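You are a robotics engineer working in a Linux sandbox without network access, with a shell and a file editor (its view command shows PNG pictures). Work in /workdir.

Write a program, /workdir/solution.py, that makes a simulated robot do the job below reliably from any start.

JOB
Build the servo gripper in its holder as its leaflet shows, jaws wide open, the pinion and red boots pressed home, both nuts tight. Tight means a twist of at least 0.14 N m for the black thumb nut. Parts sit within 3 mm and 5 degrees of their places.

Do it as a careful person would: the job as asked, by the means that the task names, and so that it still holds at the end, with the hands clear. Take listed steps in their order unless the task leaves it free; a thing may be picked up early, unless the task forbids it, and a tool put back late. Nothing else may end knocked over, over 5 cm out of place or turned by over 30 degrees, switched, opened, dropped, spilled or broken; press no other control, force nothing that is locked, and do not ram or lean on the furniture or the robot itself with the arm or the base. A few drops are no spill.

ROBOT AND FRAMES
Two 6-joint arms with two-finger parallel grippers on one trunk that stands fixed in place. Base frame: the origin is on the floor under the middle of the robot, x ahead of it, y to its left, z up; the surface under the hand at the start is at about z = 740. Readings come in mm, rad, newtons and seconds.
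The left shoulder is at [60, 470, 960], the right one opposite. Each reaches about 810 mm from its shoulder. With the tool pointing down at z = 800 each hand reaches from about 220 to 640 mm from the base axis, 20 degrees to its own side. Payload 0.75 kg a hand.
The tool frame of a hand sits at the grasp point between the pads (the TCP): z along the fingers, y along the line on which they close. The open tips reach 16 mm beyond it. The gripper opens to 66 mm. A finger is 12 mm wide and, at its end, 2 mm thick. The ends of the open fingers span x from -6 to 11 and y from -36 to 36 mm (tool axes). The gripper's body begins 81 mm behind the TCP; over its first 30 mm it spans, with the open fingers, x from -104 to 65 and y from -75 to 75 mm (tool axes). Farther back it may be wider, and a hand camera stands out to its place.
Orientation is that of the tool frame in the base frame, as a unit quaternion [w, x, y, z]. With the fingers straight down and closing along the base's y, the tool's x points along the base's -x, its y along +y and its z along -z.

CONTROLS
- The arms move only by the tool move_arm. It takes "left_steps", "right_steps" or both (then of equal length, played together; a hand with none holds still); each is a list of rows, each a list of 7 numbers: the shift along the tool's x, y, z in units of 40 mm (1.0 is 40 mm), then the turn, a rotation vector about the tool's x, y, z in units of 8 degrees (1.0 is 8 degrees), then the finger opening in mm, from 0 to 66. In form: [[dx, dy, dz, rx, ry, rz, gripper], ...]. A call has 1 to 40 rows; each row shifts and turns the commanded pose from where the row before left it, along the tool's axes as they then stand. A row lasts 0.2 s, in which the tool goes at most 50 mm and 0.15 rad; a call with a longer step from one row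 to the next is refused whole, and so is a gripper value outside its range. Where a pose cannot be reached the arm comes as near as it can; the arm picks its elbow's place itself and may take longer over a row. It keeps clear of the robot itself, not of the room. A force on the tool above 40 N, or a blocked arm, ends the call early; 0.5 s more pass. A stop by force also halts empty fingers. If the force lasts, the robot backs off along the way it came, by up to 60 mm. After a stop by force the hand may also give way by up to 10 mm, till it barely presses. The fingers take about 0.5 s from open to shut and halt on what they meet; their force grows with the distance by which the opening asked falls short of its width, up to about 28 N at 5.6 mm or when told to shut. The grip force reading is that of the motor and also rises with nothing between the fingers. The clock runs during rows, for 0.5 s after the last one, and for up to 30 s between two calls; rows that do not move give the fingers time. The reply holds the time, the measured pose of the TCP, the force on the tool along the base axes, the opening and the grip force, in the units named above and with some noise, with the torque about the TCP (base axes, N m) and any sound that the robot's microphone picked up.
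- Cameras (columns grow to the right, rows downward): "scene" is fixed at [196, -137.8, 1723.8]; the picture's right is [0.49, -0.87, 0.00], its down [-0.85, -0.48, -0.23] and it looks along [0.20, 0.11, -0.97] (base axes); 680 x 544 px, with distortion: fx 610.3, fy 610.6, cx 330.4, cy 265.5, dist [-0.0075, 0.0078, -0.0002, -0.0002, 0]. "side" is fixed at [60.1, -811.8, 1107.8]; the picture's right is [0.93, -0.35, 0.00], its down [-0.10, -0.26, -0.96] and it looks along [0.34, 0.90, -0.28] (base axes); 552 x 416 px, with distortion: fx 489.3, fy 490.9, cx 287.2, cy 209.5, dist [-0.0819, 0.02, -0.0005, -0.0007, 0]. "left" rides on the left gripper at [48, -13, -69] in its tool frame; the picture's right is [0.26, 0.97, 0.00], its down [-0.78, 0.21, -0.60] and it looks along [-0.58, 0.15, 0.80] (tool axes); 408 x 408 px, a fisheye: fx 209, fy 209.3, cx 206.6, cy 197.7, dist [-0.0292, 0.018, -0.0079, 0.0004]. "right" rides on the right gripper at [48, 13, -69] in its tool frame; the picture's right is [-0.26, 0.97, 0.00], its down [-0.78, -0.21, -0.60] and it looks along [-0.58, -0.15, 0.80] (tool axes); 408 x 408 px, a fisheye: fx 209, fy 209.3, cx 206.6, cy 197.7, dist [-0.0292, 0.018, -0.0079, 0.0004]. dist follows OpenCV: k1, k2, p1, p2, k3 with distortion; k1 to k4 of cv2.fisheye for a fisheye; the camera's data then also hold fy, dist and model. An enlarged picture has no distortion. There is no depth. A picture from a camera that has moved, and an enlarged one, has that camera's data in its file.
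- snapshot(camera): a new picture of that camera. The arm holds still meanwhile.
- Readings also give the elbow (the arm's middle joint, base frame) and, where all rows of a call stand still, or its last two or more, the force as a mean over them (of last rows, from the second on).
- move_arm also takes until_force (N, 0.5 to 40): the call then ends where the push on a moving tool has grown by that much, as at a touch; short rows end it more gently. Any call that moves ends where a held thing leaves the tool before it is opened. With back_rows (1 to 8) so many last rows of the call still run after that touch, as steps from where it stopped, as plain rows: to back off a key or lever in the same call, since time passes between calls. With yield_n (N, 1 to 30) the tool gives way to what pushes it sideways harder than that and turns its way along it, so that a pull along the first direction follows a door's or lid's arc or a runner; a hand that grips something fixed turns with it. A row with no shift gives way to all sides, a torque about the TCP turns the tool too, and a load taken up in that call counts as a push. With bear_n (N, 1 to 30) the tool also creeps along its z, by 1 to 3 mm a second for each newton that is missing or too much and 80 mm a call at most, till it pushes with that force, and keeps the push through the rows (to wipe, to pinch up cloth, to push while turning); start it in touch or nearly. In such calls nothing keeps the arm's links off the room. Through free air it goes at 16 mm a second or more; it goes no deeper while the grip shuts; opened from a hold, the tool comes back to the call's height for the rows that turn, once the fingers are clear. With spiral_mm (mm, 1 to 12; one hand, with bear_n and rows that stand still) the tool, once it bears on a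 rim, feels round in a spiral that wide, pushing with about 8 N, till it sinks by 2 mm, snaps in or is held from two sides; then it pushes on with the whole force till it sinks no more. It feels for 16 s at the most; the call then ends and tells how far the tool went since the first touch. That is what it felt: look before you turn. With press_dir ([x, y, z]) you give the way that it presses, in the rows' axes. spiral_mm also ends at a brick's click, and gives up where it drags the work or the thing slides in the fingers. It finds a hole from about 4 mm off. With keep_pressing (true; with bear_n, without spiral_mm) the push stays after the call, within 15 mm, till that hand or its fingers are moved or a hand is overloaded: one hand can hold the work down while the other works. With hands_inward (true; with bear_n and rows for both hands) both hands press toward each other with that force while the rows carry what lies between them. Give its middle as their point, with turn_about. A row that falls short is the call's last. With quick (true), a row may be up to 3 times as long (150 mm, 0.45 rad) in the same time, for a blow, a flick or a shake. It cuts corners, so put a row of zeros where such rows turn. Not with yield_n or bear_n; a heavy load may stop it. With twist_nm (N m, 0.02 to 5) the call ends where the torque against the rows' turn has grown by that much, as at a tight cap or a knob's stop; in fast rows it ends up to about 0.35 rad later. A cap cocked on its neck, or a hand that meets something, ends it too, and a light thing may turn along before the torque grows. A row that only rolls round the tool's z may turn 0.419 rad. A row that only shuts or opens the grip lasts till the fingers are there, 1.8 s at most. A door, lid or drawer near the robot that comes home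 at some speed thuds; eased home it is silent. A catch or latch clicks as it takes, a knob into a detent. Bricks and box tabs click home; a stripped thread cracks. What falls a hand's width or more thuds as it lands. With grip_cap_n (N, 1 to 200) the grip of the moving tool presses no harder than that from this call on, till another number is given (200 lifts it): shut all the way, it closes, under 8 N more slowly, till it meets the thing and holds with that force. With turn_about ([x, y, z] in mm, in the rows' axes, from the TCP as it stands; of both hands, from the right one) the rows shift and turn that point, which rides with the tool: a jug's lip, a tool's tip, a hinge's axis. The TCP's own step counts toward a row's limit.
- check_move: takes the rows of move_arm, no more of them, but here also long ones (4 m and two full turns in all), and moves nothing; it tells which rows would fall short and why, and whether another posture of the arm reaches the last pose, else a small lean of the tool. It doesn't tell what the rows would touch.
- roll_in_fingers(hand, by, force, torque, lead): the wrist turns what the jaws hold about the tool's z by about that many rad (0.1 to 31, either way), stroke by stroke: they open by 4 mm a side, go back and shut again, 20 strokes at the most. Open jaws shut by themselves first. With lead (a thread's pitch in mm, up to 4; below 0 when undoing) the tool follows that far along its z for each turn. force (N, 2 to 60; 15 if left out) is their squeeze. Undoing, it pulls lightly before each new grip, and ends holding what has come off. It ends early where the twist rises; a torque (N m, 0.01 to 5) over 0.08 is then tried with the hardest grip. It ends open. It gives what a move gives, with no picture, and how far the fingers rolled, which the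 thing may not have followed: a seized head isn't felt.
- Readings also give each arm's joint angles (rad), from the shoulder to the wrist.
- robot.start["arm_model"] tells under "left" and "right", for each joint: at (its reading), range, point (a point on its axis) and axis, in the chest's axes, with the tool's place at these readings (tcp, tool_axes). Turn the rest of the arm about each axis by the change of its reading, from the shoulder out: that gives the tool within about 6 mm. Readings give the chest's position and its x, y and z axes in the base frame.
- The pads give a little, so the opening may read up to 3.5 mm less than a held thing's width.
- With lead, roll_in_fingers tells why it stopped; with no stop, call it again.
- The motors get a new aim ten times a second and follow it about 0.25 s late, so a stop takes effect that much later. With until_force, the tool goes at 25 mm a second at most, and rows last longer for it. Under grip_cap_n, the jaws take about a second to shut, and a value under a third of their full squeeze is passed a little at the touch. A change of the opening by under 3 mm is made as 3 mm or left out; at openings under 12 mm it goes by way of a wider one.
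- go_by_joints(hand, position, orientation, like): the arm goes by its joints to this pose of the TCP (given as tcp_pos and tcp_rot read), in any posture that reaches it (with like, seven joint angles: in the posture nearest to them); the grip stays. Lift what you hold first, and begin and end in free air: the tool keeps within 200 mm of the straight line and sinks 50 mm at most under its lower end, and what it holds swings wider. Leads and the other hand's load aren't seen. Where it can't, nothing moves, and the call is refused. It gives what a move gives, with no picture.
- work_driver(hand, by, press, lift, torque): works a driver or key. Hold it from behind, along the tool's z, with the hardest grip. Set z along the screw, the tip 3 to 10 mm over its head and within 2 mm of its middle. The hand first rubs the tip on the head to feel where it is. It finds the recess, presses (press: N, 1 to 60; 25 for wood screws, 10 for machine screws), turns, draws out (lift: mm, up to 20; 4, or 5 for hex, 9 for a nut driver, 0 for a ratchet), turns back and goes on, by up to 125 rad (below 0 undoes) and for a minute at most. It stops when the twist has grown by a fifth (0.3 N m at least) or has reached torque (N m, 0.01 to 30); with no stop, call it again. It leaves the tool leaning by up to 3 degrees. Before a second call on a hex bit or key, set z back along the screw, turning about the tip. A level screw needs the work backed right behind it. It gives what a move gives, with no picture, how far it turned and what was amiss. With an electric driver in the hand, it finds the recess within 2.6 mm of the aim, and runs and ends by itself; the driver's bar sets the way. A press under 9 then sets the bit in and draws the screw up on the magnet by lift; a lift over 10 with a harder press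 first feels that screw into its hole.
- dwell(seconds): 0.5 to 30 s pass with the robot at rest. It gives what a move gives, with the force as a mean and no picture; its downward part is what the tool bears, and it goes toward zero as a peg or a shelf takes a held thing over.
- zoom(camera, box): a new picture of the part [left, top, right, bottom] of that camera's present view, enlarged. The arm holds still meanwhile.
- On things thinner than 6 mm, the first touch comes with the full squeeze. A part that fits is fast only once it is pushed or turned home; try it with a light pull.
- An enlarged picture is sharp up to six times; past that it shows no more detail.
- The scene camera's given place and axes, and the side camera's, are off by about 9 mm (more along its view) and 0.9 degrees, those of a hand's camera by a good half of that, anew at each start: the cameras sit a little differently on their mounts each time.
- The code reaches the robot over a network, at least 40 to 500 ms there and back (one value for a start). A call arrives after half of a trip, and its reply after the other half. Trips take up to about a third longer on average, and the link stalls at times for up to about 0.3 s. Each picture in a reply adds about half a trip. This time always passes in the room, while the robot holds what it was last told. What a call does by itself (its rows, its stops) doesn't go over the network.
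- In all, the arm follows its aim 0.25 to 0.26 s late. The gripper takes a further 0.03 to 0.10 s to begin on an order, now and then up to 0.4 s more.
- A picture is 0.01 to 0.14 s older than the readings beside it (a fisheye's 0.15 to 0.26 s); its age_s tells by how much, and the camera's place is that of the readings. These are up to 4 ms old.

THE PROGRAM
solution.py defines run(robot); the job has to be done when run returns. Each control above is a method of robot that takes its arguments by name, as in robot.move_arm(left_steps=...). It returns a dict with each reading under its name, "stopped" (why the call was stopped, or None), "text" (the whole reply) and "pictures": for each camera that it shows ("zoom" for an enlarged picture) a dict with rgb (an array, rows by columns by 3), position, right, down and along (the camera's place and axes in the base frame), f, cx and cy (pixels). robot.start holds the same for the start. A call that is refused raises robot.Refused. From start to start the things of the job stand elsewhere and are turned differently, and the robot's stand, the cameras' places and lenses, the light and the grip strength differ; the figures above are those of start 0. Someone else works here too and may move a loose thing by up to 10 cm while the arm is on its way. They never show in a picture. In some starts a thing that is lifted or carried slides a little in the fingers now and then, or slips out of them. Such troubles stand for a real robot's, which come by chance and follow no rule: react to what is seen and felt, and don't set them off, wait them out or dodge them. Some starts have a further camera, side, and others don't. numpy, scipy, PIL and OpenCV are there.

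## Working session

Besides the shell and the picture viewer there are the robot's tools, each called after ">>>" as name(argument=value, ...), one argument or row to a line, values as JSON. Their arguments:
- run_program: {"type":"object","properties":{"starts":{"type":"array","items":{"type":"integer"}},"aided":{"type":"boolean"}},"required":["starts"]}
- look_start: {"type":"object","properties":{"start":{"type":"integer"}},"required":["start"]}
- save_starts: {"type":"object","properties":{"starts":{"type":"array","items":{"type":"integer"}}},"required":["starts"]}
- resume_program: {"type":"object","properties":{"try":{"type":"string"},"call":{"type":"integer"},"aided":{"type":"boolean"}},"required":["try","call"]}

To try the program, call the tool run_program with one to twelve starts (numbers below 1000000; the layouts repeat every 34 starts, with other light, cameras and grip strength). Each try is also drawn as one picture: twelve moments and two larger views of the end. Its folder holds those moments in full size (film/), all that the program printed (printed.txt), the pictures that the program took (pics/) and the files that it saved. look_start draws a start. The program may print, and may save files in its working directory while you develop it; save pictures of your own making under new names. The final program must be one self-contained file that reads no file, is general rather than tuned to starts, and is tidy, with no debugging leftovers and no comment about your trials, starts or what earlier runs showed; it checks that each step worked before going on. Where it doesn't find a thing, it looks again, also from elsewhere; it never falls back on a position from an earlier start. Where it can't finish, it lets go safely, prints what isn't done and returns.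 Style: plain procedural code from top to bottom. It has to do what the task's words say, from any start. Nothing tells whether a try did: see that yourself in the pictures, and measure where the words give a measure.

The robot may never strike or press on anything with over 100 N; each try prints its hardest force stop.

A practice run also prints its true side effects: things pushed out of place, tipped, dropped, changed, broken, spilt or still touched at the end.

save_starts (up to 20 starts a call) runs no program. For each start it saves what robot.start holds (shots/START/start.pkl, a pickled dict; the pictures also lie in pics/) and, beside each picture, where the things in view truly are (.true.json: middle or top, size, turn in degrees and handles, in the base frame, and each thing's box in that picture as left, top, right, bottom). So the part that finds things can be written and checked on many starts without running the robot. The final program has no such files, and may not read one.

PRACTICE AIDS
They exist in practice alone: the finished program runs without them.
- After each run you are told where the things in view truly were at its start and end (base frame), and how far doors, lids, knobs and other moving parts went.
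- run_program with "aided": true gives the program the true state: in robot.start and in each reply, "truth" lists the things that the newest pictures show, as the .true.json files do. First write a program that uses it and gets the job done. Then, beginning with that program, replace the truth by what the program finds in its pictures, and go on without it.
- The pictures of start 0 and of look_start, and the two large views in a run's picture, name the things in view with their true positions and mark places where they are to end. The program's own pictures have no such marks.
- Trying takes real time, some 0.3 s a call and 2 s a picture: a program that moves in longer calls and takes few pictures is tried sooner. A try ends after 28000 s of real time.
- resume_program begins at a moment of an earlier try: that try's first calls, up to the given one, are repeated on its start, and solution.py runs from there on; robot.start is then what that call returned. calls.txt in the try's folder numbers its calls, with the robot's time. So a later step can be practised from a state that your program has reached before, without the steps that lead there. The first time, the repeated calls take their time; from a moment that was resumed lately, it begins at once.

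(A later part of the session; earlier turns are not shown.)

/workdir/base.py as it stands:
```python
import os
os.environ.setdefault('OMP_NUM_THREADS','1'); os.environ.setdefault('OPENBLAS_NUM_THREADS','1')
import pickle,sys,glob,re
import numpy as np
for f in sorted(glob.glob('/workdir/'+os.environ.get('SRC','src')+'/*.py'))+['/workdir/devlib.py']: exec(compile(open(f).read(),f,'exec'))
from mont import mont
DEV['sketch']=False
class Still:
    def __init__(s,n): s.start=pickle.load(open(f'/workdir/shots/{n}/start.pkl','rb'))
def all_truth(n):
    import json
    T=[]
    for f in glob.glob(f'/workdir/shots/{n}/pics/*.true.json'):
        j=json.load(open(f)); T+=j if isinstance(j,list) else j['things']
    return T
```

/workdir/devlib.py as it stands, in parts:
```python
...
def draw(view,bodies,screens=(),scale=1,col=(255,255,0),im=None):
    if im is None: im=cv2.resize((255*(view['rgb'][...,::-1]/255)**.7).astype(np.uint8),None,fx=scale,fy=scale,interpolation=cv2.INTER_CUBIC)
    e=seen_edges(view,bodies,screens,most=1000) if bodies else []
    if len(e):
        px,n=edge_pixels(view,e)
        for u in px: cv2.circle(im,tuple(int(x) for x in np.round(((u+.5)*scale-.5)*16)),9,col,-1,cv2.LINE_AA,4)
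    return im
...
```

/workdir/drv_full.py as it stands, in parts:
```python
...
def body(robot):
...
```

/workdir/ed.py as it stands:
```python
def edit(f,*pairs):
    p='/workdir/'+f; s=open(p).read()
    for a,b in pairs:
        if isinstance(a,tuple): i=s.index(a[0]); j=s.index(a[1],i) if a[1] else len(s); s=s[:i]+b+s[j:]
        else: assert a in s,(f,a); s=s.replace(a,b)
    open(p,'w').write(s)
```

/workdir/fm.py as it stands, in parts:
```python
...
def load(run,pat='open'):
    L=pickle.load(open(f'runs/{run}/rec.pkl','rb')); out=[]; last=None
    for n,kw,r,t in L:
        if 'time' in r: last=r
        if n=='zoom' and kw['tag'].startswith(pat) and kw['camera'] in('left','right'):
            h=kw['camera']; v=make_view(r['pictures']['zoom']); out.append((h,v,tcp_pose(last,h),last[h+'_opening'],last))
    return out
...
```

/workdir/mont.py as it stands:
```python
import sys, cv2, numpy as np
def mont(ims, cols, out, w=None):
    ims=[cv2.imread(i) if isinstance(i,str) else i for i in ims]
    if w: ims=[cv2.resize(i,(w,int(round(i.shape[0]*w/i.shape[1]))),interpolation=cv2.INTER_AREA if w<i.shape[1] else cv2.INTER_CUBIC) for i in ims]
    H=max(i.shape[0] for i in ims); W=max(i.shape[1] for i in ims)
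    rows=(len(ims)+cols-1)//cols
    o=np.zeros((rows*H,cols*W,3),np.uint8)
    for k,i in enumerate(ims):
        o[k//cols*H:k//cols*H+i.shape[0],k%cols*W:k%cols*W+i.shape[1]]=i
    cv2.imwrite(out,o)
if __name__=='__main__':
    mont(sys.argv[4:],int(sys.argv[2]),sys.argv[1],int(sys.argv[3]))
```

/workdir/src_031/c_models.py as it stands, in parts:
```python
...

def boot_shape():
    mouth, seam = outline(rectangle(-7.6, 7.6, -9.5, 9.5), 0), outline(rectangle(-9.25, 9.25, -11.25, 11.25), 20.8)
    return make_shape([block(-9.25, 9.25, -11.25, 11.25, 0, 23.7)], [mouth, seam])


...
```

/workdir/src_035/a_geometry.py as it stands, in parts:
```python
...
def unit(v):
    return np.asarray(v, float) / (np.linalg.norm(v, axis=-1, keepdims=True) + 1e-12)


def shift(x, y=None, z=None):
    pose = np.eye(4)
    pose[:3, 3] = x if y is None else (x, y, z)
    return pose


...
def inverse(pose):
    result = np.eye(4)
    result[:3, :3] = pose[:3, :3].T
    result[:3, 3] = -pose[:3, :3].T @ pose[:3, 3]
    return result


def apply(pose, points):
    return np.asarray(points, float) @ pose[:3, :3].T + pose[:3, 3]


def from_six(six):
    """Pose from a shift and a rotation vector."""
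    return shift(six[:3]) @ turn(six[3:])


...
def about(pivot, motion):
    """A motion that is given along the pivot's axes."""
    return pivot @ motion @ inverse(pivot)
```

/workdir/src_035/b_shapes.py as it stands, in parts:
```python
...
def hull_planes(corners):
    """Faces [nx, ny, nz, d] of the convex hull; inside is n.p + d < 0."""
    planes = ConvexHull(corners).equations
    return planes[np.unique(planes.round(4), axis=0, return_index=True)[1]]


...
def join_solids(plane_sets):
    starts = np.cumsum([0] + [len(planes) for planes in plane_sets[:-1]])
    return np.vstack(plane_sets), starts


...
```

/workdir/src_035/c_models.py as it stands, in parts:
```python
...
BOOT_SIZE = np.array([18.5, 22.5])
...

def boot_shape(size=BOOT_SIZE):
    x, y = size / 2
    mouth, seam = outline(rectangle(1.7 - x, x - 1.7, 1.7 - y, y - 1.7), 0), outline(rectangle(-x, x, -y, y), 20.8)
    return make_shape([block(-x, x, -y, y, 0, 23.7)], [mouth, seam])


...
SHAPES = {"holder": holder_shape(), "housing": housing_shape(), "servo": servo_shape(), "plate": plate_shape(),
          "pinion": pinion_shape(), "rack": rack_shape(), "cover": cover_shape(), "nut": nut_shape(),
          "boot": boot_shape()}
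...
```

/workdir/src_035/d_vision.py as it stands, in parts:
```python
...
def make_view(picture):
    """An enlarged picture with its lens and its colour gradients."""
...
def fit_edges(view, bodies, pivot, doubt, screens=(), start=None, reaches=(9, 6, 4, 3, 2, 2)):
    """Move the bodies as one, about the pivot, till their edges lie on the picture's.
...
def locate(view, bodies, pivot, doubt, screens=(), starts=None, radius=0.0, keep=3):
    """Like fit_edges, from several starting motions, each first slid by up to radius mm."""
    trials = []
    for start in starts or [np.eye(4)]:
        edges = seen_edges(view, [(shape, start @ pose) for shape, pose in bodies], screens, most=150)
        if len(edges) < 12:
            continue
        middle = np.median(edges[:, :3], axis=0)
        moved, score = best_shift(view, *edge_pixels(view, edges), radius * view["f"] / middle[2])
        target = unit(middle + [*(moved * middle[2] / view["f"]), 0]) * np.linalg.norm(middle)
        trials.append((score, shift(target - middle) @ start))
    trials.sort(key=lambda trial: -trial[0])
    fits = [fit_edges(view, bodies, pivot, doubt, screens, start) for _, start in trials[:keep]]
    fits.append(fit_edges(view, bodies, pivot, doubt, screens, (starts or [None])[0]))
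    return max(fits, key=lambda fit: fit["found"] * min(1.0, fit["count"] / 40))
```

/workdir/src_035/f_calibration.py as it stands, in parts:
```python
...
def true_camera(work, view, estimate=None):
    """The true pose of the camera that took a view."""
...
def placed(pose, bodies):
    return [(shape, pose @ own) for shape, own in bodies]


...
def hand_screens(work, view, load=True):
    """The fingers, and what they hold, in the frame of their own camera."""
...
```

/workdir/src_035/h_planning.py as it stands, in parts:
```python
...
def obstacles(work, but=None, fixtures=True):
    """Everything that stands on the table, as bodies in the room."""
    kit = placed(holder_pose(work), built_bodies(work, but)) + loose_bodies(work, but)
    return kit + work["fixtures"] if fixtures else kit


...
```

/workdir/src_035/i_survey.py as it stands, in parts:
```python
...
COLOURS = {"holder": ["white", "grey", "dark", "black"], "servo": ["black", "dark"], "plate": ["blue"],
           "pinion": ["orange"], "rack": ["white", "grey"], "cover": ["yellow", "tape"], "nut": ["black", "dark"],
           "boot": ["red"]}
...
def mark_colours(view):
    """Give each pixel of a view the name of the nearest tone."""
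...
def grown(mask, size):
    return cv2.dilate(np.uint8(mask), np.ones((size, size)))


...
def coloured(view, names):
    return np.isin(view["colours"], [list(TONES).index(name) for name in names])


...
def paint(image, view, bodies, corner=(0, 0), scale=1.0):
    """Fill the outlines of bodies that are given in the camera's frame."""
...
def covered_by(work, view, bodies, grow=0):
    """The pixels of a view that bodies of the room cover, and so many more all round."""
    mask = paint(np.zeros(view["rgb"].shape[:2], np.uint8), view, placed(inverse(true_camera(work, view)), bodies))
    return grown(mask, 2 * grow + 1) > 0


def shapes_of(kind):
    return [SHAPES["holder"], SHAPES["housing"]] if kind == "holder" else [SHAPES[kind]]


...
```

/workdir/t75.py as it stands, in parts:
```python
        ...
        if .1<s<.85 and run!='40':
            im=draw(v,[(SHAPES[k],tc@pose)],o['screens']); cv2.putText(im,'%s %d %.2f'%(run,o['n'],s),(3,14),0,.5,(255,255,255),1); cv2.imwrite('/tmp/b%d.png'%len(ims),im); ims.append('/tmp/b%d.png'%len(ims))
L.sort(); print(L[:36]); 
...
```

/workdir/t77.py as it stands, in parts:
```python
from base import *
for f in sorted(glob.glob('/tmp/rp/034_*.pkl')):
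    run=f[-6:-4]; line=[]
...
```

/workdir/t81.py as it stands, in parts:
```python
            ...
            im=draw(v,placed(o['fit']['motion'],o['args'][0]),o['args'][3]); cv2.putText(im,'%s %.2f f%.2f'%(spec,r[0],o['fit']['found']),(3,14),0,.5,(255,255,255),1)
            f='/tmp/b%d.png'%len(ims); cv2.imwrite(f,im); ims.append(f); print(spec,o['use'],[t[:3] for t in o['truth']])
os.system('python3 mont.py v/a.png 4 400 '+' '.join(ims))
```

View /workdir/v/a.png

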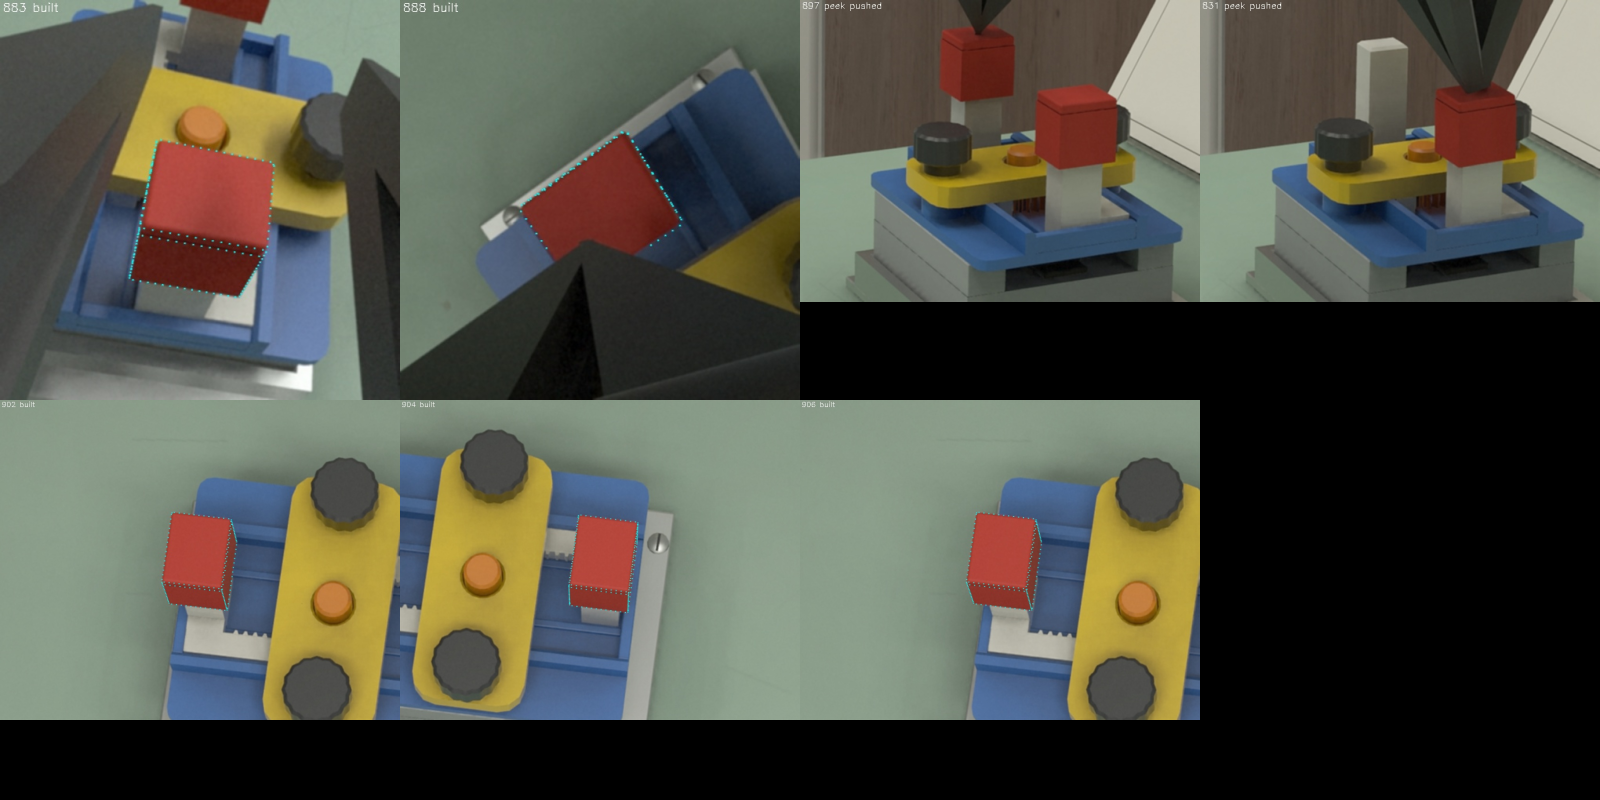

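```bash
cd /workdir && cat devlib.py | head -90; ls runs/035_start77/*.pkl; cat exp_nut.py | head -30; sed -n '/^def pressing_lead/,/^def press_down/p' src/g_motion.py; sed -n '/^def posture_cost/,/^def /p' src/h_planning.py
```

```text
# development helpers, exec'd into the program's namespace
import pickle,os,json,sys,traceback,time as _time
DEV={'log':None,'t':0,'n':0,'calls':[],'truth':[],'sk':0,'sketch':True}
UNKNOWNS['side']=slice(55,55)
_known=known
def known(work,name,estimate=None): return np.zeros(6) if name=='side' else _known(work,name,estimate)
np.set_printoptions(suppress=True,linewidth=200,precision=2)
NAMES={'gripper housing':'holder','guide plate':'plate','gripper cover':'cover','gripper servo':'servo','rack jaw':'rack','pinion':'pinion','black thumb nut':'nut','finger boot':'boot'}
def note(*a):
    import re
    s=re.sub(r'\[ ','[',re.sub(' +',' ',' '.join(str(x) for x in a)))
    print('%d %.0f %s'%(DEV['n'],DEV['t'],s),file=DEV['log'] or sys.stdout,flush=True)
def six(T):
    x=to_six(T); x[3:]/=DEG; return x.round(1)
def describe(g):
    T=g['pose']; return 'at %s z %s x %s'%(apply(T,TIP).round(),T[:3,2].round(2),T[:3,0].round(2))
def true_pose(n,ce,yaw):
    T=shift(ce[0],ce[1],740)@turn_z(yaw*DEG)
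    if n=='rack': T=T@shift(25.5,-6.4,0)
    if n=='boot': T=T@shift(0,0,9.4)@turn_y(-np.pi/2)@shift(0,0,-12)
    return T
def draw(view,bodies,screens=(),scale=1,col=(255,255,0),im=None):
    if im is None: im=cv2.resize((255*(view['rgb'][...,::-1]/255)**.7).astype(np.uint8),None,fx=scale,fy=scale,interpolation=cv2.INTER_CUBIC)
    e=seen_edges(view,bodies,screens,most=1000) if bodies else []
    if len(e):
        px,n=edge_pixels(view,e)
        for u in px: cv2.circle(im,tuple(int(x) for x in np.round(((u+.5)*scale-.5)*16)),9,col,-1,cv2.LINE_AA,4)
    return im
def sketch(view,tag,bodies=(),screens=()):
    if not DEV['sketch']: return
    os.makedirs('dbg',exist_ok=True); im=draw(view,bodies,screens,1.25); DEV['sk']+=1
    cv2.putText(im,'%d %s'%(DEV['n'],tag),(3,14),0,.5,(255,255,255),1); cv2.imwrite('dbg/%04d_%03d_%s.jpg'%(DEV['n'],DEV['sk']%1000,tag.replace(' ','_')),im)
def truth(kind):
    return [(t['centre'],t['yaw'],t['tilt'],t['foot_top_z']) for t in DEV['truth'] if NAMES.get(t['name'])==kind]
def peek(work,tag,point=None,size=45):
    """pictures for my own eyes"""
    p=apply(holder_pose(work),[0,0,65]) if point is None else point
    for cam in('side',):
        if cam in work['lenses']: sketch(take_view(work,cam,p+size*np.vstack([np.eye(3),-np.eye(3)]),0),'peek '+tag)
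class Recorder:
    def __init__(s,robot): s.r=robot; s.start=robot.start; s.Refused=robot.Refused; DEV['truth']=robot.start.get('truth',[]); DEV['log']=open('log.txt','w'); DEV['calls'].append(('start',{},s.slim(robot.start)))
    def slim(s,r): return dict(r,pictures={k:{a:b for a,b in p.items() if a!='rgb'} for k,p in (r.get('pictures') or {}).items()})
    def __getattr__(s,name):
        def call(**kw):
            r=getattr(s.r,name)(**kw); DEV['n']+=1; DEV['t']=r.get('time',DEV['t']); DEV['truth']=r.get('truth',DEV['truth'])
            DEV['calls'].append((name,kw,s.slim(r))); DEV['last']=r
            extra=[l for l in r['text'].split('\n') if not l.startswith(('stops so far','left_','right_','chest','time','left joints','right joints'))] if 'time' in r else []
            if extra: note('TEXT',' / '.join(extra)[:260])
            return r
        return call
def checkpoint(work,tag):
    note('CHECKPOINT',tag,'cpu %.0f'%_time.process_time()); work['time']=DEV['t']; pickle.dump({k:v for k,v in work.items() if k!='robot'},open('state_%d.pkl'%DEV['n'],'wb'))
def dev_run(robot,body):
    rec=Recorder(robot)
    try: body(rec)
    except Exception: note(traceback.format_exc()); raise
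    finally: note('END cpu %.0f'%_time.process_time()); pickle.dump(DEV['calls'],open('rec.pkl','wb'))
def survey_truth(work,T):
    t=[t for t in T if t['name']=='gripper housing'][0]
    work['estimate'][:4]=[*t['centre'][:2],740,t['yaw']*DEG]; work['doubt'][:4,:4]=np.diag([16,16,4,.0005])
    seen=set()
    for t in T:
        k=NAMES.get(t['name']); key=(k,tuple(t['centre']))
        if k and k!='holder' and key not in seen: seen.add(key); work['parts'].append(dict(kind=k,state='loose',failed=[],pose=true_pose(k,t['centre'],t['yaw'])))
    hx,hy=work['estimate'][:2]
    a=np.array([[hx+168,y,740] for y in(hy-260,hy+260)]+[[hx+256,y,z] for y in(hy-260,hy+260) for z in(740,1010)])
    work['fixtures']=[(make_shape([{'corners':a,'edges':segment(a[0],a[1])}]),np.eye(4))]

def check_survey(work,T):
    for p in work['parts']:
        if p['state']!='loose': continue
        if p['pose'] is None: note('SURVEY',p['kind'],'MISSING'); continue
        c=[true_pose(p['kind'],t['centre'],t['yaw']) for t in T if NAMES.get(t['name'])==p['kind']]
        if not c: continue
        m=centre_of(p['kind']); t=min(c,key=lambda t:np.linalg.norm(apply(t,m)-apply(p['pose'],m)))
        note('SURVEY',p['kind'],(apply(p['pose'],m)-apply(t,m)).round(1),round(wrap(yaw_of(p['pose']@inverse(t)),2*np.pi/(1 if p['kind']=='boot' else SYMMETRY[p['kind']]))/DEG,1))

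def resumed(robot,folder,n):
    work=pickle.load(open('/workdir/runs/%s/state_%d.pkl'%(folder,n),'rb')); work['robot']=robot; DEV['n']=n; work.setdefault('heard','')
    for a in work['arms'].values(): take_readings(a,robot.start)
    return work
def begin(robot):
    """fresh start, or the checkpoint whose readings match"""
    import glob
    DEV['sketch']=True
    if robot.start['time']>0.5:
        for f in sorted(glob.glob('/workdir/runs/*/state_*.pkl'),reverse=True):
            w=pickle.load(open(f,'rb'))
            if all(np.abs(np.delete(robot.start[h+'_joint angles'],2)-w['arms'][h]['joints']).max()<.05 for h in HANDS) and f.split('/')[-2].split('_')[1]==os.getcwd().split('_')[-1] and abs(w.get('time',robot.start['time'])-robot.start['time'])<3:
                note('RESUMED',f); return resumed(robot,f.split('/')[-2],int(f.split('_')[-1][:-4]))
runs/035_start77/rec.pkl
runs/035_start77/state_137.pkl
runs/035_start77/state_181.pkl
runs/035_start77/state_232.pkl
runs/035_start77/state_284.pkl
runs/035_start77/state_328.pkl
runs/035_start77/state_399.pkl
runs/035_start77/state_562.pkl
runs/035_start77/state_698.pkl
runs/035_start77/state_836.pkl
runs/035_start77/state_902.pkl
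import sys; sys.path.insert(0,'/workdir')
from base import *
import base
def run(robot): dev_run(robot,body)
def body(robot):
    work=base.begin(robot)
    kind,seat=SEATS[6]
    part=[p for p in work['parts'] if p['kind']==kind and p['state']!='built'][0]
    arm=fetch(work,part,seat)
    seat=bring_over(work,arm,seat); point=arm['in hand'][:3,3]
    sink(work, arm, over_seat(work, arm, seat, ENTRY[kind]), (5,), point)
    peck(work,arm,seat,(0,0)); note(truth('nut')); peek(work,'pecked',size=30)
    look_in_hand(work, arm, 0.6, 1.5); look_at_housing(work, arm["hand"]); note(six(from_six(seat_miss(work, arm, seat))))
    checkpoint(work,'pecked')
    pose=true_tool(work,arm)@arm['in hand']; pose=holder_pose(work)@shift(0,0,seat_miss(work,arm,seat)[2])@seat
    let_go(work,arm); note(truth('nut')); peek(work,'let go',size=30)
    arm,grasp,angles=best_stroke(work,pose); note(arm['hand'],describe(grasp),angles[[0,-1]]/DEG)
    make_room(work,arm)
    first=pose@turn_z(angles[0])@grasp['pose']
    travel(work,arm,lifted(first,25),21.4+9); look_at_housing(work,arm['hand'])
    sink(work,arm,first,(12,4,0))
    for k in range(8):
        w=set_grip(work,arm,0,2)
        path=stroke_path(work,arm,lifted(pose,-1),grasp,angles,0.3)
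        for seg in np.array_split(path[1:],3):
            follow(work,arm,seg); note('turn',k,w,miss(work,arm,tool_pose(arm,seg[-1]))[0].round(1),arm['force'].round(),arm['torque'],truth('nut')[:2])
        set_grip(work,arm,21.4+9)
        follow(work,arm,path[::-1][1:]); note('back',miss(work,arm,tool_pose(arm,path[0]))[0].round(1),truth('nut')[:2])
        pose=lifted(pose,-abs(angles[0]-angles[-1])/2/np.pi)
    peek(work,'turned',size=30); checkpoint(work,'turned')
def pressing_lead(arm, newtons, point=TIP):
    """How far each command has to lead its joint for the point to press straight down."""
    return -newtons * point_slopes(arm, arm["joints"], point)[2] / STIFFNESS


def send(work, arm, commands, openings, **options):
    """Play joint commands, one to a row. Gives why it stopped, or None.

    Rows are relative, so the arm's slack (how far its command leads it) is kept count of.
    Unless the hand is bound by what it touches, the slack lies within the friction band.
    """
    before = arm["joints"]
    poses = [tool_pose(arm, joints) for joints in [before + arm["slack"], *commands]]
    rows = []
    for start, end, opening in zip(poses, poses[1:], np.broadcast_to(openings, len(commands))):
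        step = to_six(inverse(start) @ end)
        count = int(max(np.linalg.norm(step[:3]) / 48, np.linalg.norm(step[3:]) / 0.14)) + 1
        stages = [between(start, end, share) for share in np.linspace(0, 1, count + 1)]
        rows += [[*map(float, to_six(inverse(a) @ b) / ROW_UNITS), float(np.clip(opening, 0, WIDE_OPEN))]
                 for a, b in zip(stages, stages[1:])]
    for first in range(0, len(rows), 40):
        reply = work["robot"].move_arm(**{arm["hand"] + "_steps": rows[first:first + 40]}, **options)
        for each in work["arms"].values():
            take_readings(each, reply)
        work["heard"] += reply.get("heard") or ""
        if reply["stopped"]:
            break
    arm["grip"], arm["slack"] = rows[-1][6], commands[-1] - arm["joints"]
    if reply["stopped"]:
        arm["slack"] = pressing_lead(arm, max(arm["force"][2], 0))
    if arm["force"][2] < 9 and not arm["bound"]:
        arm["slack"] = np.clip(arm["slack"], -FRICTION_BAND, FRICTION_BAND)
    if arm["holds"] and arm["grip"] == 0:
        if arm["opening"] < arm["width"] / 2 or "left the tool" in (reply["stopped"] or ""):
            raise Slipped
    return reply["stopped"]


def leads_for(arm, path):
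    """For each step of a path in joint angles, the lead that overcomes the friction."""
    lead, leads = np.clip(arm["slack"], -RESTING_LEAD, RESTING_LEAD), []
    for row in range(1, len(path)):
        ahead = path[min(row + 1, len(path) - 1)] - path[row - 1]
        lead = np.where(np.abs(ahead) > 0.0003, np.sign(ahead) * FRICTION_BAND, lead)
        leads.append(lead)
    return np.array(leads)


def follow(work, arm, path, opening=None):
    """Go through true joint angles, one to a row."""
    path = np.vstack([arm["joints"], np.array(path) - joint_errors(work, arm)])
    leads = leads_for(arm, path)
    stopped = send(work, arm, path[1:] + leads, arm["grip"] if opening is None else opening)
    if not stopped and arm["force"][2] < 6.5 and not arm["bound"]:
        went_far = np.abs(path[-1] - path[0]).max() > 0.25
        trust = np.clip(np.abs(arm["joints"] - path[0]) / 0.012, 0, 0.6) + 0.4 * went_far
        arm["slack"] += trust * (leads[-1] - arm["slack"])
    return stopped


def paced(arm, joints_at, pace, least=1):
    """Joint angles along a way that runs from 0 to 1, at no more than pace mm a row, eased at both ends."""
    shares = np.linspace(0, 1, 25)
    joints = np.unwrap([joints_at(share) for share in shares], axis=0)
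    poses = [tool_pose(arm, q) for q in joints]
    steps = np.array([to_six(inverse(a) @ b) for a, b in zip(poses, poses[1:])])
    effort = np.max([np.linalg.norm(steps[:, :3], axis=1) / pace,
                     np.linalg.norm(steps[:, 3:], axis=1) / min(0.115, pace / 150),
                     np.abs(np.diff(joints, axis=0)).max(axis=1) / 0.2], axis=0)
    effort = np.concatenate([[0], np.cumsum(effort + 1e-9)])
    speeds = np.ones(max(least, int(np.ceil(effort[-1] + (1 if effort[-1] > 3 else 0)))))
    speeds[[0, -1]] = 0.5 if effort[-1] > 3 else 1
    along = np.interp(np.cumsum(speeds) / speeds.sum() * effort[-1], effort, shares)
    return np.column_stack([np.interp(along, shares, column) for column in joints.T])


def within_reach(arm, pose, reach=SAFE_REACH):
    """The pose, drawn level toward the shoulder as far as the reach needs."""
    wrist = wrist_of(arm, pose)
    excess = np.hypot(*wrist[:2]) - np.sqrt(max(reach ** 2 - wrist[2] ** 2, 1))
    return shift(-max(excess, 0) * unit(wrist * [1, 1, 0])) @ pose


def reachable_joints(arm, pose):
    return joints_for(arm, within_reach(arm, pose, UPPER_ARM + FOREARM - 3))


def straight(arm, start, end, pace):
    return paced(arm, lambda share: reachable_joints(arm, between(start, end, share)), pace)


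def glide(work, arm, pose, pace, opening=None):
    """Straight to a true pose of the tool."""
    return follow(work, arm, straight(arm, true_tool(work, arm), pose, pace), opening)


def miss(work, arm, pose, point=None):
    """How far the point (by default between the fingertips) and the tool's turn are from the pose."""
    tool, point = true_tool(work, arm), TIP if point is None else point
    return apply(pose, point) - apply(tool, point), to_six(pose @ inverse(tool))[3:]


def sparing_step(arm, slopes, wanted):
    """The joint step for a small motion. A joint that moves lands a little off, so any that can be spared stays put."""
    choices = []
    for moving in itertools.product((0, 1), repeat=6):
        free = slopes * moving
        step = np.linalg.solve(free.T @ free + 900 * np.eye(6), free.T @ wanted)
        scatter = LANDING_SCATTER * np.where(step * arm["slack"] > 0, 1.0, 1.5) * np.linalg.norm(free, axis=0)
        choices.append((np.sum((slopes @ step - wanted) ** 2) + np.sum(scatter ** 2), step))
    return min(choices, key=lambda choice: choice[0])[1]


def nudge(work, arm, pose, point=TIP, pace=5.0):
    """A short move."""
    joints, scale = true_joints(work, arm), 1 / np.array([0.4, 0.4, 1.0, 0.7 * DEG, 0.7 * DEG, 0.4 * DEG])
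    offset, angle = miss(work, arm, pose, point)
    step = sparing_step(arm, point_slopes(arm, joints, point) * scale[:, None], np.concatenate([offset, angle]) * scale)
    if np.abs(step).max() > 0.06:
        return glide(work, arm, pose, pace)
    count = int(np.linalg.norm(offset) / pace) + 1
    return follow(work, arm, [joints + step * (row + 1) / count for row in range(count)])


def take_aim(work, arm, pose, point, mm, radius):
    """Hover where a stroke of the shoulder alone leads to the pose, true to so many mm within the radius."""
    scale = np.array([1 / mm, 1 / mm, 0, 0.25 / mm / DEG, 0.25 / mm / DEG, radius / mm])
    for attempt in range(12):
        joints = true_joints(work, arm)
        slopes, wanted = point_slopes(arm, joints, point), np.concatenate(miss(work, arm, pose, point))
        swing = slopes[:, 1] / slopes[2, 1]
        left_over = (wanted - swing * wanted[2]) * scale
        note(" aim", (wanted - swing * wanted[2])[:2].round(2), (wanted[3:] / DEG).round(1), "h %.1f" % -wanted[2])  #D
        if np.linalg.norm(left_over) < 1.2 + 0.12 * attempt and 1 < -wanted[2] < 8:
            return
        step = sparing_step(arm, (slopes - np.outer(swing, slopes[2])) * scale[:, None], left_over)
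        height = slopes[2] @ step - wanted[2]
        if not 2 < height < 7:
            step[1] = (4 - height) / slopes[2, 1]
        follow(work, arm, [joints + step])


def swing_by(work, arm, height, point):
    """Up or down by the shoulder alone, which keeps the tool on one arc."""
    joints, count = true_joints(work, arm), int(abs(height) / 3) + 1
    step = np.eye(6)[1] * height / point_slopes(arm, joints, point)[2, 1]
    return follow(work, arm, [joints + step * (row + 1) / count for row in range(count)])


def rub(work, arm, pose, point, radius, newtons=3.0):
    """Bear down lightly and circle in on the pose. The shoulder only presses; the other joints steer."""
    joints, steers = true_joints(work, arm), np.array([1, 0, 1, 1, 1, 1])
    scale = np.array([1, 1, 3, 30, 30, 10 + radius])
    slopes = point_slopes(arm, joints, point) * steers * scale[:, None]
    offset, angle = miss(work, arm, pose, point)
    path = [arm["joints"]]
    for row in range(24):
        circling = 2.2 * (1 - row / 23) * np.array([np.cos(1.1 * row), np.sin(1.1 * row)])
        wanted = np.array([*(offset[:2] + circling), 0, 0, 0, angle[2]]) * scale
        path.append(arm["joints"] + np.linalg.solve(slopes.T @ slopes + 300 * np.eye(6), slopes.T @ wanted))
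    leads = np.where(steers, leads_for(arm, np.array(path)), FRICTION_BAND) + pressing_lead(arm, newtons, point)
    return send(work, arm, path[1:] + leads, arm["grip"])


def sink(work, arm, pose, heights, point=TIP):
    """Down to heights over a pose, stage by stage, till something is in the way."""
    for height in heights:
        stopped = nudge(work, arm, lifted(pose, height), point)
        note("sink", height, miss(work, arm, lifted(pose, height), point)[0].round(1), arm["force"].round())  #D
        if stopped or arm["force"][2] > 9:
            break


def settle(work, arm, pose, heights):
    """Like sink, and on till the fingertips are at the pose. Tells whether they got there."""
    sink(work, arm, pose, heights)
    for _ in range(3):
        offset = miss(work, arm, pose)[0]
        if arm["force"][2] > 9 or np.abs(offset).max() < 1.6:
            break
        nudge(work, arm, pose)
        note("settle", miss(work, arm, pose)[0].round(1), arm["force"].round())  #D
    return arm["force"][2] <= 9 and np.abs(miss(work, arm, pose)[0]).max() < 3


def set_grip(work, arm, opening, rows=1, **options):
    send(work, arm, [arm["joints"] + arm["slack"]] * rows, opening, **options)
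    return arm["opening"]


def press_down(work, arm, newtons, point):
def posture_cost(arm, pose, lenient=False):
    """How near a pose, or each of an array of them, takes the arm to its limits; infinite beyond them."""
    joints, wrist = joints_for(arm, pose), wrist_of(arm, pose)
    reach, bend = np.linalg.norm(wrist, axis=-1), joints[..., 4]
    room = (np.minimum(joints - arm["limits"][:, 0], arm["limits"][:, 1] - joints) / LIMIT_MARGINS).min(axis=-1)
    ahead, up = (pose[..., k, :3] @ HAND_CORNERS.T + pose[..., k, 3:] - arm["shoulder"][k] for k in (0, 2))
    hand = (ahead - np.clip(-up - LEDGE_UNDER, 0, LEDGE_OUT)).min(axis=-1)
    from_body = np.minimum(wrist[..., 0] - WRIST_AHEAD, hand - HAND_AHEAD)
    works = (room > 0.2) & (reach < UPPER_ARM + FOREARM - 1) & (from_body > -15)
    if not lenient:
        works &= (room > 1) & (reach < SAFE_REACH + 6) & (from_body > 0)
        works &= (bend > 0.25) & (np.abs(joints[..., 3]) < 1.8)
    excess = np.maximum([(reach - 550) / 28, (0.6 - bend) / 0.3, (3 - room) / 1.5, (25 - from_body) / 20], 0)
    return np.where(works, np.sum(excess ** 2, axis=0), np.inf)


def obstacles(work, but=None, fixtures=True):
```

```bash
cd /workdir && cat > t83.py <<'E'
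from base import *
L=[];ims=[]
for f in sorted(glob.glob('/tmp/rp/034_*.pkl')):
    run=f[-6:-4]
    for o in pickle.load(open(f,'rb')):
        if o['what']!='built' or o['kind']!='boot' or o['r'] is None: continue
        v=mark_colours(make_view(o['pic'])); k=o['kind']; tc=inverse(o['eye'])
        pose=o['pose']@from_six(o['r']); z=lambda: np.zeros(v['rgb'].shape[:2],np.uint8)
        own=paint(z(),v,[(SHAPES[k],tc@pose)])>0; hid=grown(paint(z(),v,o['screens']),7)>0
        same=grown(paint(z(),v,[(s,tc@p) for s,p in o['bodies'] if s['corners'].shape==SHAPES['boot']['corners'].shape and np.allclose(s['corners'],SHAPES['boot']['corners'])]),11)>0
        red=coloured(v,['red']); s=(own&red&~hid).sum()/max(((own|red&~same)&~hid).sum(),1)
        L.append((round(float(s),2),run,o['n'],o['camera'][0]))
        if .1<s<.9 and run not in('40','35'):
            im=draw(v,[(SHAPES[k],tc@pose)],o['screens']); cv2.putText(im,'%s %d %.2f'%(run,o['n'],s),(3,14),0,.5,(255,255,255),1); cv2.imwrite('/tmp/b%d.png'%len(ims),im); ims.append('/tmp/b%d.png'%len(ims))
L.sort(); print(len(L),' | '.join(' '.join(map(str,l)) for l in L[:60])); print(len(ims))
if ims: os.system('python3 mont.py v/a.png 4 300 '+' '.join(ims[:12]))
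E
python3 t83.py
```

```text
68 0.0 35 958 l | 0.0 35 979 s | 0.0 40 1010 l | 0.0 40 1128 r | 0.01 40 1152 r | 0.15 40 1125 r | 0.27 40 1149 r | 0.27 40 1173 r | 0.47 40 1176 s | 0.47 40 1194 s | 0.47 40 1214 s | 0.6 40 1106 l | 0.61 40 1197 l | 0.62 40 1102 l | 0.71 40 1179 l | 0.82 48 686 l | 0.89 34 771 r | 0.93 50 835 r | 0.94 36 837 l | 0.95 34 861 l | 0.95 37 946 l | 0.96 42 790 r | 0.96 43 852 l | 0.97 34 767 r | 0.97 34 865 r | 0.97 35 860 l | 0.97 36 841 l | 0.97 37 885 l | 0.97 42 795 l | 0.97 42 857 l | 0.97 42 861 l | 0.97 43 791 r | 0.97 43 857 r | 0.97 44 785 r | 0.97 44 849 l | 0.97 44 868 s | 0.97 51 868 l | 0.97 51 966 l | 0.97 51 970 l | 0.98 34 878 s | 0.98 34 880 s | 0.98 35 865 r | 0.98 35 977 s | 0.98 36 749 r | 0.98 36 752 r | 0.98 36 856 s | 0.98 37 889 l | 0.98 37 950 l | 0.98 37 962 s | 0.98 37 964 s | 0.98 42 876 s | 0.98 43 786 l | 0.98 43 870 s | 0.98 44 790 l | 0.98 44 853 l | 0.98 44 866 s | 0.98 48 690 l | 0.98 50 831 r | 0.98 50 890 r | 0.98 50 894 r
2
```

```bash
cd /workdir && cat src/b_shapes.py; sed -n '/^def obstacles/,/^def /p' src/h_planning.py; grep -n "locate(" src/*.py; sed -n 1,12p src/c_models.py; sed -n '/^def look_at_part/,/^def /p' src/i_survey.py
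```

```text
# ---------------------------------------------------------------------------
# Shapes: convex solids (what they hide and hit) and their edges (what is seen)
# ---------------------------------------------------------------------------

EDGE_STEP = 1.5


def hull_planes(corners):
    """Faces [nx, ny, nz, d] of the convex hull; inside is n.p + d < 0."""
    planes = ConvexHull(corners).equations
    return planes[np.unique(planes.round(4), axis=0, return_index=True)[1]]


def segment(a, b):
    """Samples [point, direction] along a straight edge."""
    a, b = np.asarray(a, float), np.asarray(b, float)
    count = max(1, int(round(np.linalg.norm(b - a) / EDGE_STEP)))
    points = a + (np.arange(count)[:, None] + 0.5) / count * (b - a)
    return np.hstack([points, np.tile(unit(b - a), (count, 1))])


def outline(polygon, z):
    return np.vstack([segment([*a, z], [*b, z]) for a, b in zip(polygon, np.roll(polygon, -1, 0))])


def circle(x, y, radius, z):
    count = max(12, int(2 * np.pi * radius / EDGE_STEP))
    a = np.arange(count) * 2 * np.pi / count
    return np.column_stack([x + radius * np.cos(a), y + radius * np.sin(a), 0 * a + z,
                            -np.sin(a), np.cos(a), 0 * a])


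def rectangle(x0, x1, y0, y1):
    return np.array([[x0, y0], [x1, y0], [x1, y1], [x0, y1]], float)


def raised(polygon, z0, z1):
    return np.array([[x, y, z] for z in (z0, z1) for x, y in polygon])


def block(x0, x1, y0, y1, z0, z1):
    polygon = rectangle(x0, x1, y0, y1)
    edges = [outline(polygon, z0), outline(polygon, z1)]
    edges += [segment([x, y, z0], [x, y, z1]) for x, y in polygon]
    return {"corners": raised(polygon, z0, z1), "edges": np.vstack(edges)}


def loft(near, far):
    """The solid between two polygons in space; the far one's sides are no edges."""
    edges = [segment(a, b) for a, b in [*zip(near, far), *zip(near, np.roll(near, -1, 0))]]
    return {"corners": np.vstack([near, far]).astype(float), "edges": np.vstack(edges)}


def rounded_slab(half_x, half_y, radius, z0, z1):
    polygon = []
    for quarter, (sx, sy) in enumerate([(1, 1), (-1, 1), (-1, -1), (1, -1)]):
        for a in (quarter + np.linspace(0, 1, 4)) * np.pi / 2:
            polygon.append([sx * (half_x - radius) + radius * np.cos(a),
                            sy * (half_y - radius) + radius * np.sin(a)])
    polygon = np.array(polygon)
    return {"corners": raised(polygon, z0, z1),
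            "edges": np.vstack([outline(polygon, z0), outline(polygon, z1)])}


def cylinder(x, y, radius, z0, z1, rims=(0, 1)):
    a = np.arange(16) * np.pi / 8
    polygon = np.column_stack([x + radius * np.cos(a), y + radius * np.sin(a)])
    edges = [np.zeros((0, 6))] + [circle(x, y, radius, (z0, z1)[rim]) for rim in rims]
    return {"corners": raised(polygon, z0, z1), "edges": np.vstack(edges),
            "round": (x, y, radius, z0, z1)}


def depth_outside(solids, points):
    """How far each point lies outside the nearest solid (below zero: inside)."""
    planes, starts = solids
    distance = points @ planes[:, :3].T + planes[:, 3]
    return np.maximum.reduceat(distance, starts, axis=1).min(axis=1)


def join_solids(plane_sets):
    starts = np.cumsum([0] + [len(planes) for planes in plane_sets[:-1]])
    return np.vstack(plane_sets), starts


def make_shape(pieces, marks=(), hidden=()):
    """Union of pieces. Marks are further edges; hidden pieces have no edges."""
    solids = join_solids([hull_planes(piece["corners"]) for piece in [*pieces, *hidden]])
    edges = np.vstack([piece["edges"] for piece in pieces])
    first = unit(np.cross(edges[:, 3:], [0.31, 0.17, 0.93]))
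    second = np.cross(edges[:, 3:], first)
    filled = sum(depth_outside(solids, edges[:, :3] + 0.4 * (np.cos(a) * first + np.sin(a) * second)) < 0
                 for a in (np.arange(24) + 0.37) * np.pi / 12)
    edges = edges[(np.abs(filled - 12) > 2) & (filled < 22)]
    corners = np.vstack([piece["corners"] for piece in [*pieces, *hidden]])
    return {"solids": solids, "edges": np.vstack([edges, *marks]), "marks": np.vstack([edges[:0], *marks]),
            "corners": corners,
            "low": corners.min(axis=0), "high": corners.max(axis=0),
            "pieces": [piece["corners"] for piece in [*pieces, *hidden]],
            "rounds": [piece["round"] for piece in pieces if "round" in piece]}


def obstacles(work, but=None, fixtures=True):
    """Everything that stands on the table, as bodies in the room."""
    kit = placed(holder_pose(work), built_bodies(work, but)) + loose_bodies(work, but)
    return kit + work["fixtures"] if fixtures else kit


def swept(points, heights):
src/d_vision.py:175:def locate(view, bodies, pivot, doubt, screens=(), starts=None, radius=0.0, keep=3):
src/f_calibration.py:160:    fit = locate(view, placed(pose, bodies), pose, expected, screens, starts, 1.4 * radius, keep=1 + count // 12)
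src/i_survey.py:208:        fit = locate(view, own, to_camera @ pivot, guess["doubt"], screens, starts, 4.0, 2)
src/j_handling.py:34:        fit = locate(view, [(shape, tool @ before)], pivot,
src/k_steps.py:61:    fit = locate(view, [(SHAPES[kind], pivot)], pivot, doubt, screens, starts, 4, keep=6 if kind == "plate" else 3)
# ---------------------------------------------------------------------------
# The kit and the gripper. A part's frame has z up as it is built in, from its underside.
# ---------------------------------------------------------------------------

SIDES = (-1, 1)
STUD_Y = 33.0
TOOTH = 2 * np.pi / 24
BOOT_SIZE = np.array([18.5, 22.5])


def mirrored(side, near, far):
    return sorted([side * near, side * far])
def look_at_part(work, camera, part, mm, degrees):
    """Find a loose part about where it is thought to lie. Gives how far it was from there, or None."""
    kind, flat = part["kind"], laid_flat(work, part["kind"], part["pose"])
    pose = part["pose"] if flat is None else flat
    view = take_view(work, camera, apply(pose, SHAPES[kind]["corners"]), 4 + 2 * mm)
    middle = shift(middle_of(kind, pose))
    others = obstacles(work, but=part, fixtures=False)
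    screens = hand_screens(work, view) + placed(inverse(true_camera(work, view)), others)
    doubt = spread(min(mm, 2.5), min(degrees, 5)) if flat is None else spread([mm, mm, 0.8], [0.3, 0.3, degrees])
    fit = refine(work, view, [(SHAPES[kind], inverse(middle) @ pose)],
                 lambda estimate: inverse(true_camera(work, view, estimate)) @ middle,
                 doubt, screens, EDGES_NEEDED[kind])
    if not fit["good"]:
        return None
    eye = true_camera(work, view)
    seen = eye @ fit["seen"]
    if flat is not None:
        seen = shift(on_level(view, eye, project(view, fit["seen"][:3, 3]), middle[2, 3])) @ turn_z(yaw_of(seen))
    note("part", kind, flat is not None, six(inverse(middle) @ seen))  #D
    part["pose"] = seen @ inverse(middle) @ pose
    return np.linalg.norm(to_six(inverse(middle) @ seen) * [1, 1, 1, 20, 20, 20])


def overview(work):
```

```bash
cd /workdir && cat > e4.py <<'E'
from ed import edit
edit('src/b_shapes.py',('''            "rounds": [piece["round"] for piece in pieces if "round" in piece]}
''','''            "rounds": [piece["round"] for piece in pieces if "round" in piece]}


def squashed(shape, across, width):
    """A convex shape that is pressed to a width along a direction."""
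    middle, squash = (shape["low"] + shape["high"]) / 2, np.eye(4)
    squash[:3, :3] -= max(1 - width / np.ptp(shape["corners"] @ across), 0) * np.outer(across, across)
    squash = about(shift(middle), squash)
    corners, edges = apply(squash, shape["corners"]), shape["edges"]
    return dict(shape, solids=join_solids([hull_planes(corners)]), corners=corners, pieces=[corners],
                edges=np.hstack([apply(squash, edges[:, :3]), unit(edges[:, 3:] @ squash[:3, :3])]))
'''))
edit('src/c_models.py',('BOOT_SIZE = np.array([18.5, 22.5])\n',''),('''def boot_shape(size=BOOT_SIZE):
    x, y = size / 2
''','''def boot_shape():
    x, y = 9.25, 11.25
'''))
edit('src/d_vision.py',('''def locate(view, bodies, pivot, doubt, screens=(), starts=None, radius=0.0, keep=3):
    """Like fit_edges, from several starting motions, each first slid by up to radius mm."""
''','''def trial_fits(view, bodies, pivot, doubt, screens=(), starts=None, radius=0.0, keep=3):
    """Results of fit_edges from the most promising of the starting motions, each first slid by up to radius mm."""
'''),('''    fits.append(fit_edges(view, bodies, pivot, doubt, screens, (starts or [None])[0]))
    return max(fits, key=lambda fit: fit["found"] * min(1.0, fit["count"] / 40))
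''','''    return fits + [fit_edges(view, bodies, pivot, doubt, screens, (starts or [None])[0])]


def best_fit(fits):
    return max(fits, key=lambda fit: fit["found"] * min(1.0, fit["count"] / 40))
'''))
edit('src/f_calibration.py',('''    fit = locate(view, placed(pose, bodies), pose, expected, screens, starts, 1.4 * radius, keep=1 + count // 12)
''','''    fit = best_fit(trial_fits(view, placed(pose, bodies), pose, expected, screens, starts, 1.4 * radius, 1 + count // 12))
'''))
edit('src/i_survey.py',('''fit = locate(view, own, to_camera @ pivot, guess["doubt"], screens, starts, 4.0, 2)''','''fit = best_fit(trial_fits(view, own, to_camera @ pivot, guess["doubt"], screens, starts, 4.0, 2))'''),
('''def shapes_of(kind):''','''def red_match(work, view, boot, body):
    """How well a boot's outline and the red in a view cover each other. Its body is given in the camera's frame."""
    eye, red = true_camera(work, view), coloured(view, COLOURS["boot"])
    red &= ~covered_by(work, view, [other for other in obstacles(work, but=boot) if other[0] is SHAPES["boot"]], 5) \\
        | covered_by(work, view, placed(eye, [body]))
    own = covered_by(work, view, placed(eye, [body]))
    in_sight = ~covered_by(work, view, placed(eye, hand_screens(work, view, load=False)), 3)
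    return (own & red & in_sight).sum() / max(((own | red) & in_sight).sum(), 1)


def best_fit_of(work, view, part, body, fits):
    """The best of the fits of a part. A boot has few edges, so a fit of one also has to cover the red in the view."""
    if part["kind"] == "boot":
        mark_colours(view)
        for fit in fits:
            fit["match"] = red_match(work, view, part, (body[0], fit["motion"] @ body[1]))  #D
            fit["found"] *= min(1.0, red_match(work, view, part, (body[0], fit["motion"] @ body[1])) / 0.9) ** 4
    return best_fit(fits)


def shapes_of(kind):'''))
edit('src/i_survey.py',(('    eye, red = true_camera(work, view), coloured','    return (own & red & in_sight).sum()'),'''    eye = true_camera(work, view)
    own = covered_by(work, view, placed(eye, [body]))
    other = covered_by(work, view, [each for each in obstacles(work, but=boot) if each[0] is SHAPES["boot"]], 5)
    in_sight = ~covered_by(work, view, placed(eye, hand_screens(work, view, load=False)), 3)
    red = coloured(view, COLOURS["boot"]) & (own | ~other)
'''))
E
cat ed.py; sed -n 150,175p src/f_calibration.py;  grep -n "def about" -A4 src/a_geometry.py; grep -n "def loose_bodies" -A8 src/*.py; grep -n "def built_bodies" -A8 src/*.py
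```

```text
def edit(f,*pairs):
    p='/workdir/'+f; s=open(p).read()
    for a,b in pairs:
        if isinstance(a,tuple): i=s.index(a[0]); j=s.index(a[1],i) if a[1] else len(s); s=s[:i]+b+s[j:]
        else: assert a in s,(f,a); s=s.replace(a,b)
    open(p,'w').write(s)
    """Fit bodies whose pose before the camera follows from the estimate, and learn from the fit."""
    estimate, doubt = work["estimate"], work["doubt"]
    pose = pose_for(estimate)
    back = inverse(pose)
    slopes = np.column_stack([to_six(back @ pose_for(estimate + step)) / 1e-4 for step in np.eye(len(estimate)) * 1e-4])
    expected = slopes @ doubt @ slopes.T + play
    radius = 2.5 * np.sqrt(np.trace(expected[:3, :3]))
    count = int(np.clip(4 * radius, 6, 90))
    guesses = np.random.default_rng(0).multivariate_normal(np.zeros(6), 2 * (expected + expected.T) / 2, count)
    starts = [np.eye(4)] + [pose @ from_six(guess) @ back for guess in guesses]
    fit = locate(view, placed(pose, bodies), pose, expected, screens, starts, 1.4 * radius, keep=1 + count // 12)
    fit["surprise"], fit["seen"] = fit["six"] @ np.linalg.solve(expected, fit["six"]), fit["motion"] @ pose
    fit["good"] = fit["found"] > least and fit["count"] > 25 and fit["surprise"] < (45 if fit["found"] > 0.5 else 14)
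    note("refine", view["camera"], "found %.2f n %d surprise %.1f" % (fit["found"], fit["count"], fit["surprise"]), six(from_six(fit["six"])))  #D
    sketch(view, "refine", placed(fit["motion"] @ pose, bodies), screens)  #D
    if fit["good"]:
        gain, information = doubt @ slopes.T, fit["information"]
        work["estimate"] = estimate + gain @ np.linalg.solve(expected, fit["six"])
        doubt = doubt - gain @ information @ np.linalg.solve(np.eye(6) + expected @ information, gain.T)
        work["doubt"] = (doubt + doubt.T) / 2
        for hand, arm in work["arms"].items():
            base = known(work, hand + " base").copy()
            arm.update(shoulder=arm["shoulder"] + base - arm["base"], base=base)
    return fit


94:def about(pivot, motion):
95-    """A motion that is given along the pivot's axes."""
96-    return pivot @ motion @ inverse(pivot)
97-
98-
src/f_calibration.py:203:def loose_bodies(work, but=None):
src/f_calibration.py-204-    return [(SHAPES[part["kind"]], part["pose"]) for part in work["parts"]
src/f_calibration.py-205-            if part["state"] == "loose" and part["pose"] is not None and part is not but]
src/f_calibration.py-206-
src/f_calibration.py-207-
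src/f_calibration.py-208-def housing_touched(work):
src/f_calibration.py-209-    """The housing may have slid in its holder."""
src/f_calibration.py-210-    work["touched"] = True
src/f_calibration.py-211-    fade(work, "housing", 0.7, HOUSING_PLAY)
src/f_calibration.py:197:def built_bodies(work, but=None):
src/f_calibration.py-198-    """The holder, the housing and the parts that are built in, in the housing's frame."""
src/f_calibration.py-199-    return [(SHAPES["holder"], np.eye(4)), (SHAPES["housing"], np.eye(4))] + [
src/f_calibration.py-200-        (SHAPES[part["kind"]], part["seat"]) for part in work["parts"] if part["state"] == "built" and part is not but]
src/f_calibration.py-201-
src/f_calibration.py-202-
src/f_calibration.py-203-def loose_bodies(work, but=None):
src/f_calibration.py-204-    return [(SHAPES[part["kind"]], part["pose"]) for part in work["parts"]
src/f_calibration.py-205-            if part["state"] == "loose" and part["pose"] is not None and part is not but]
```

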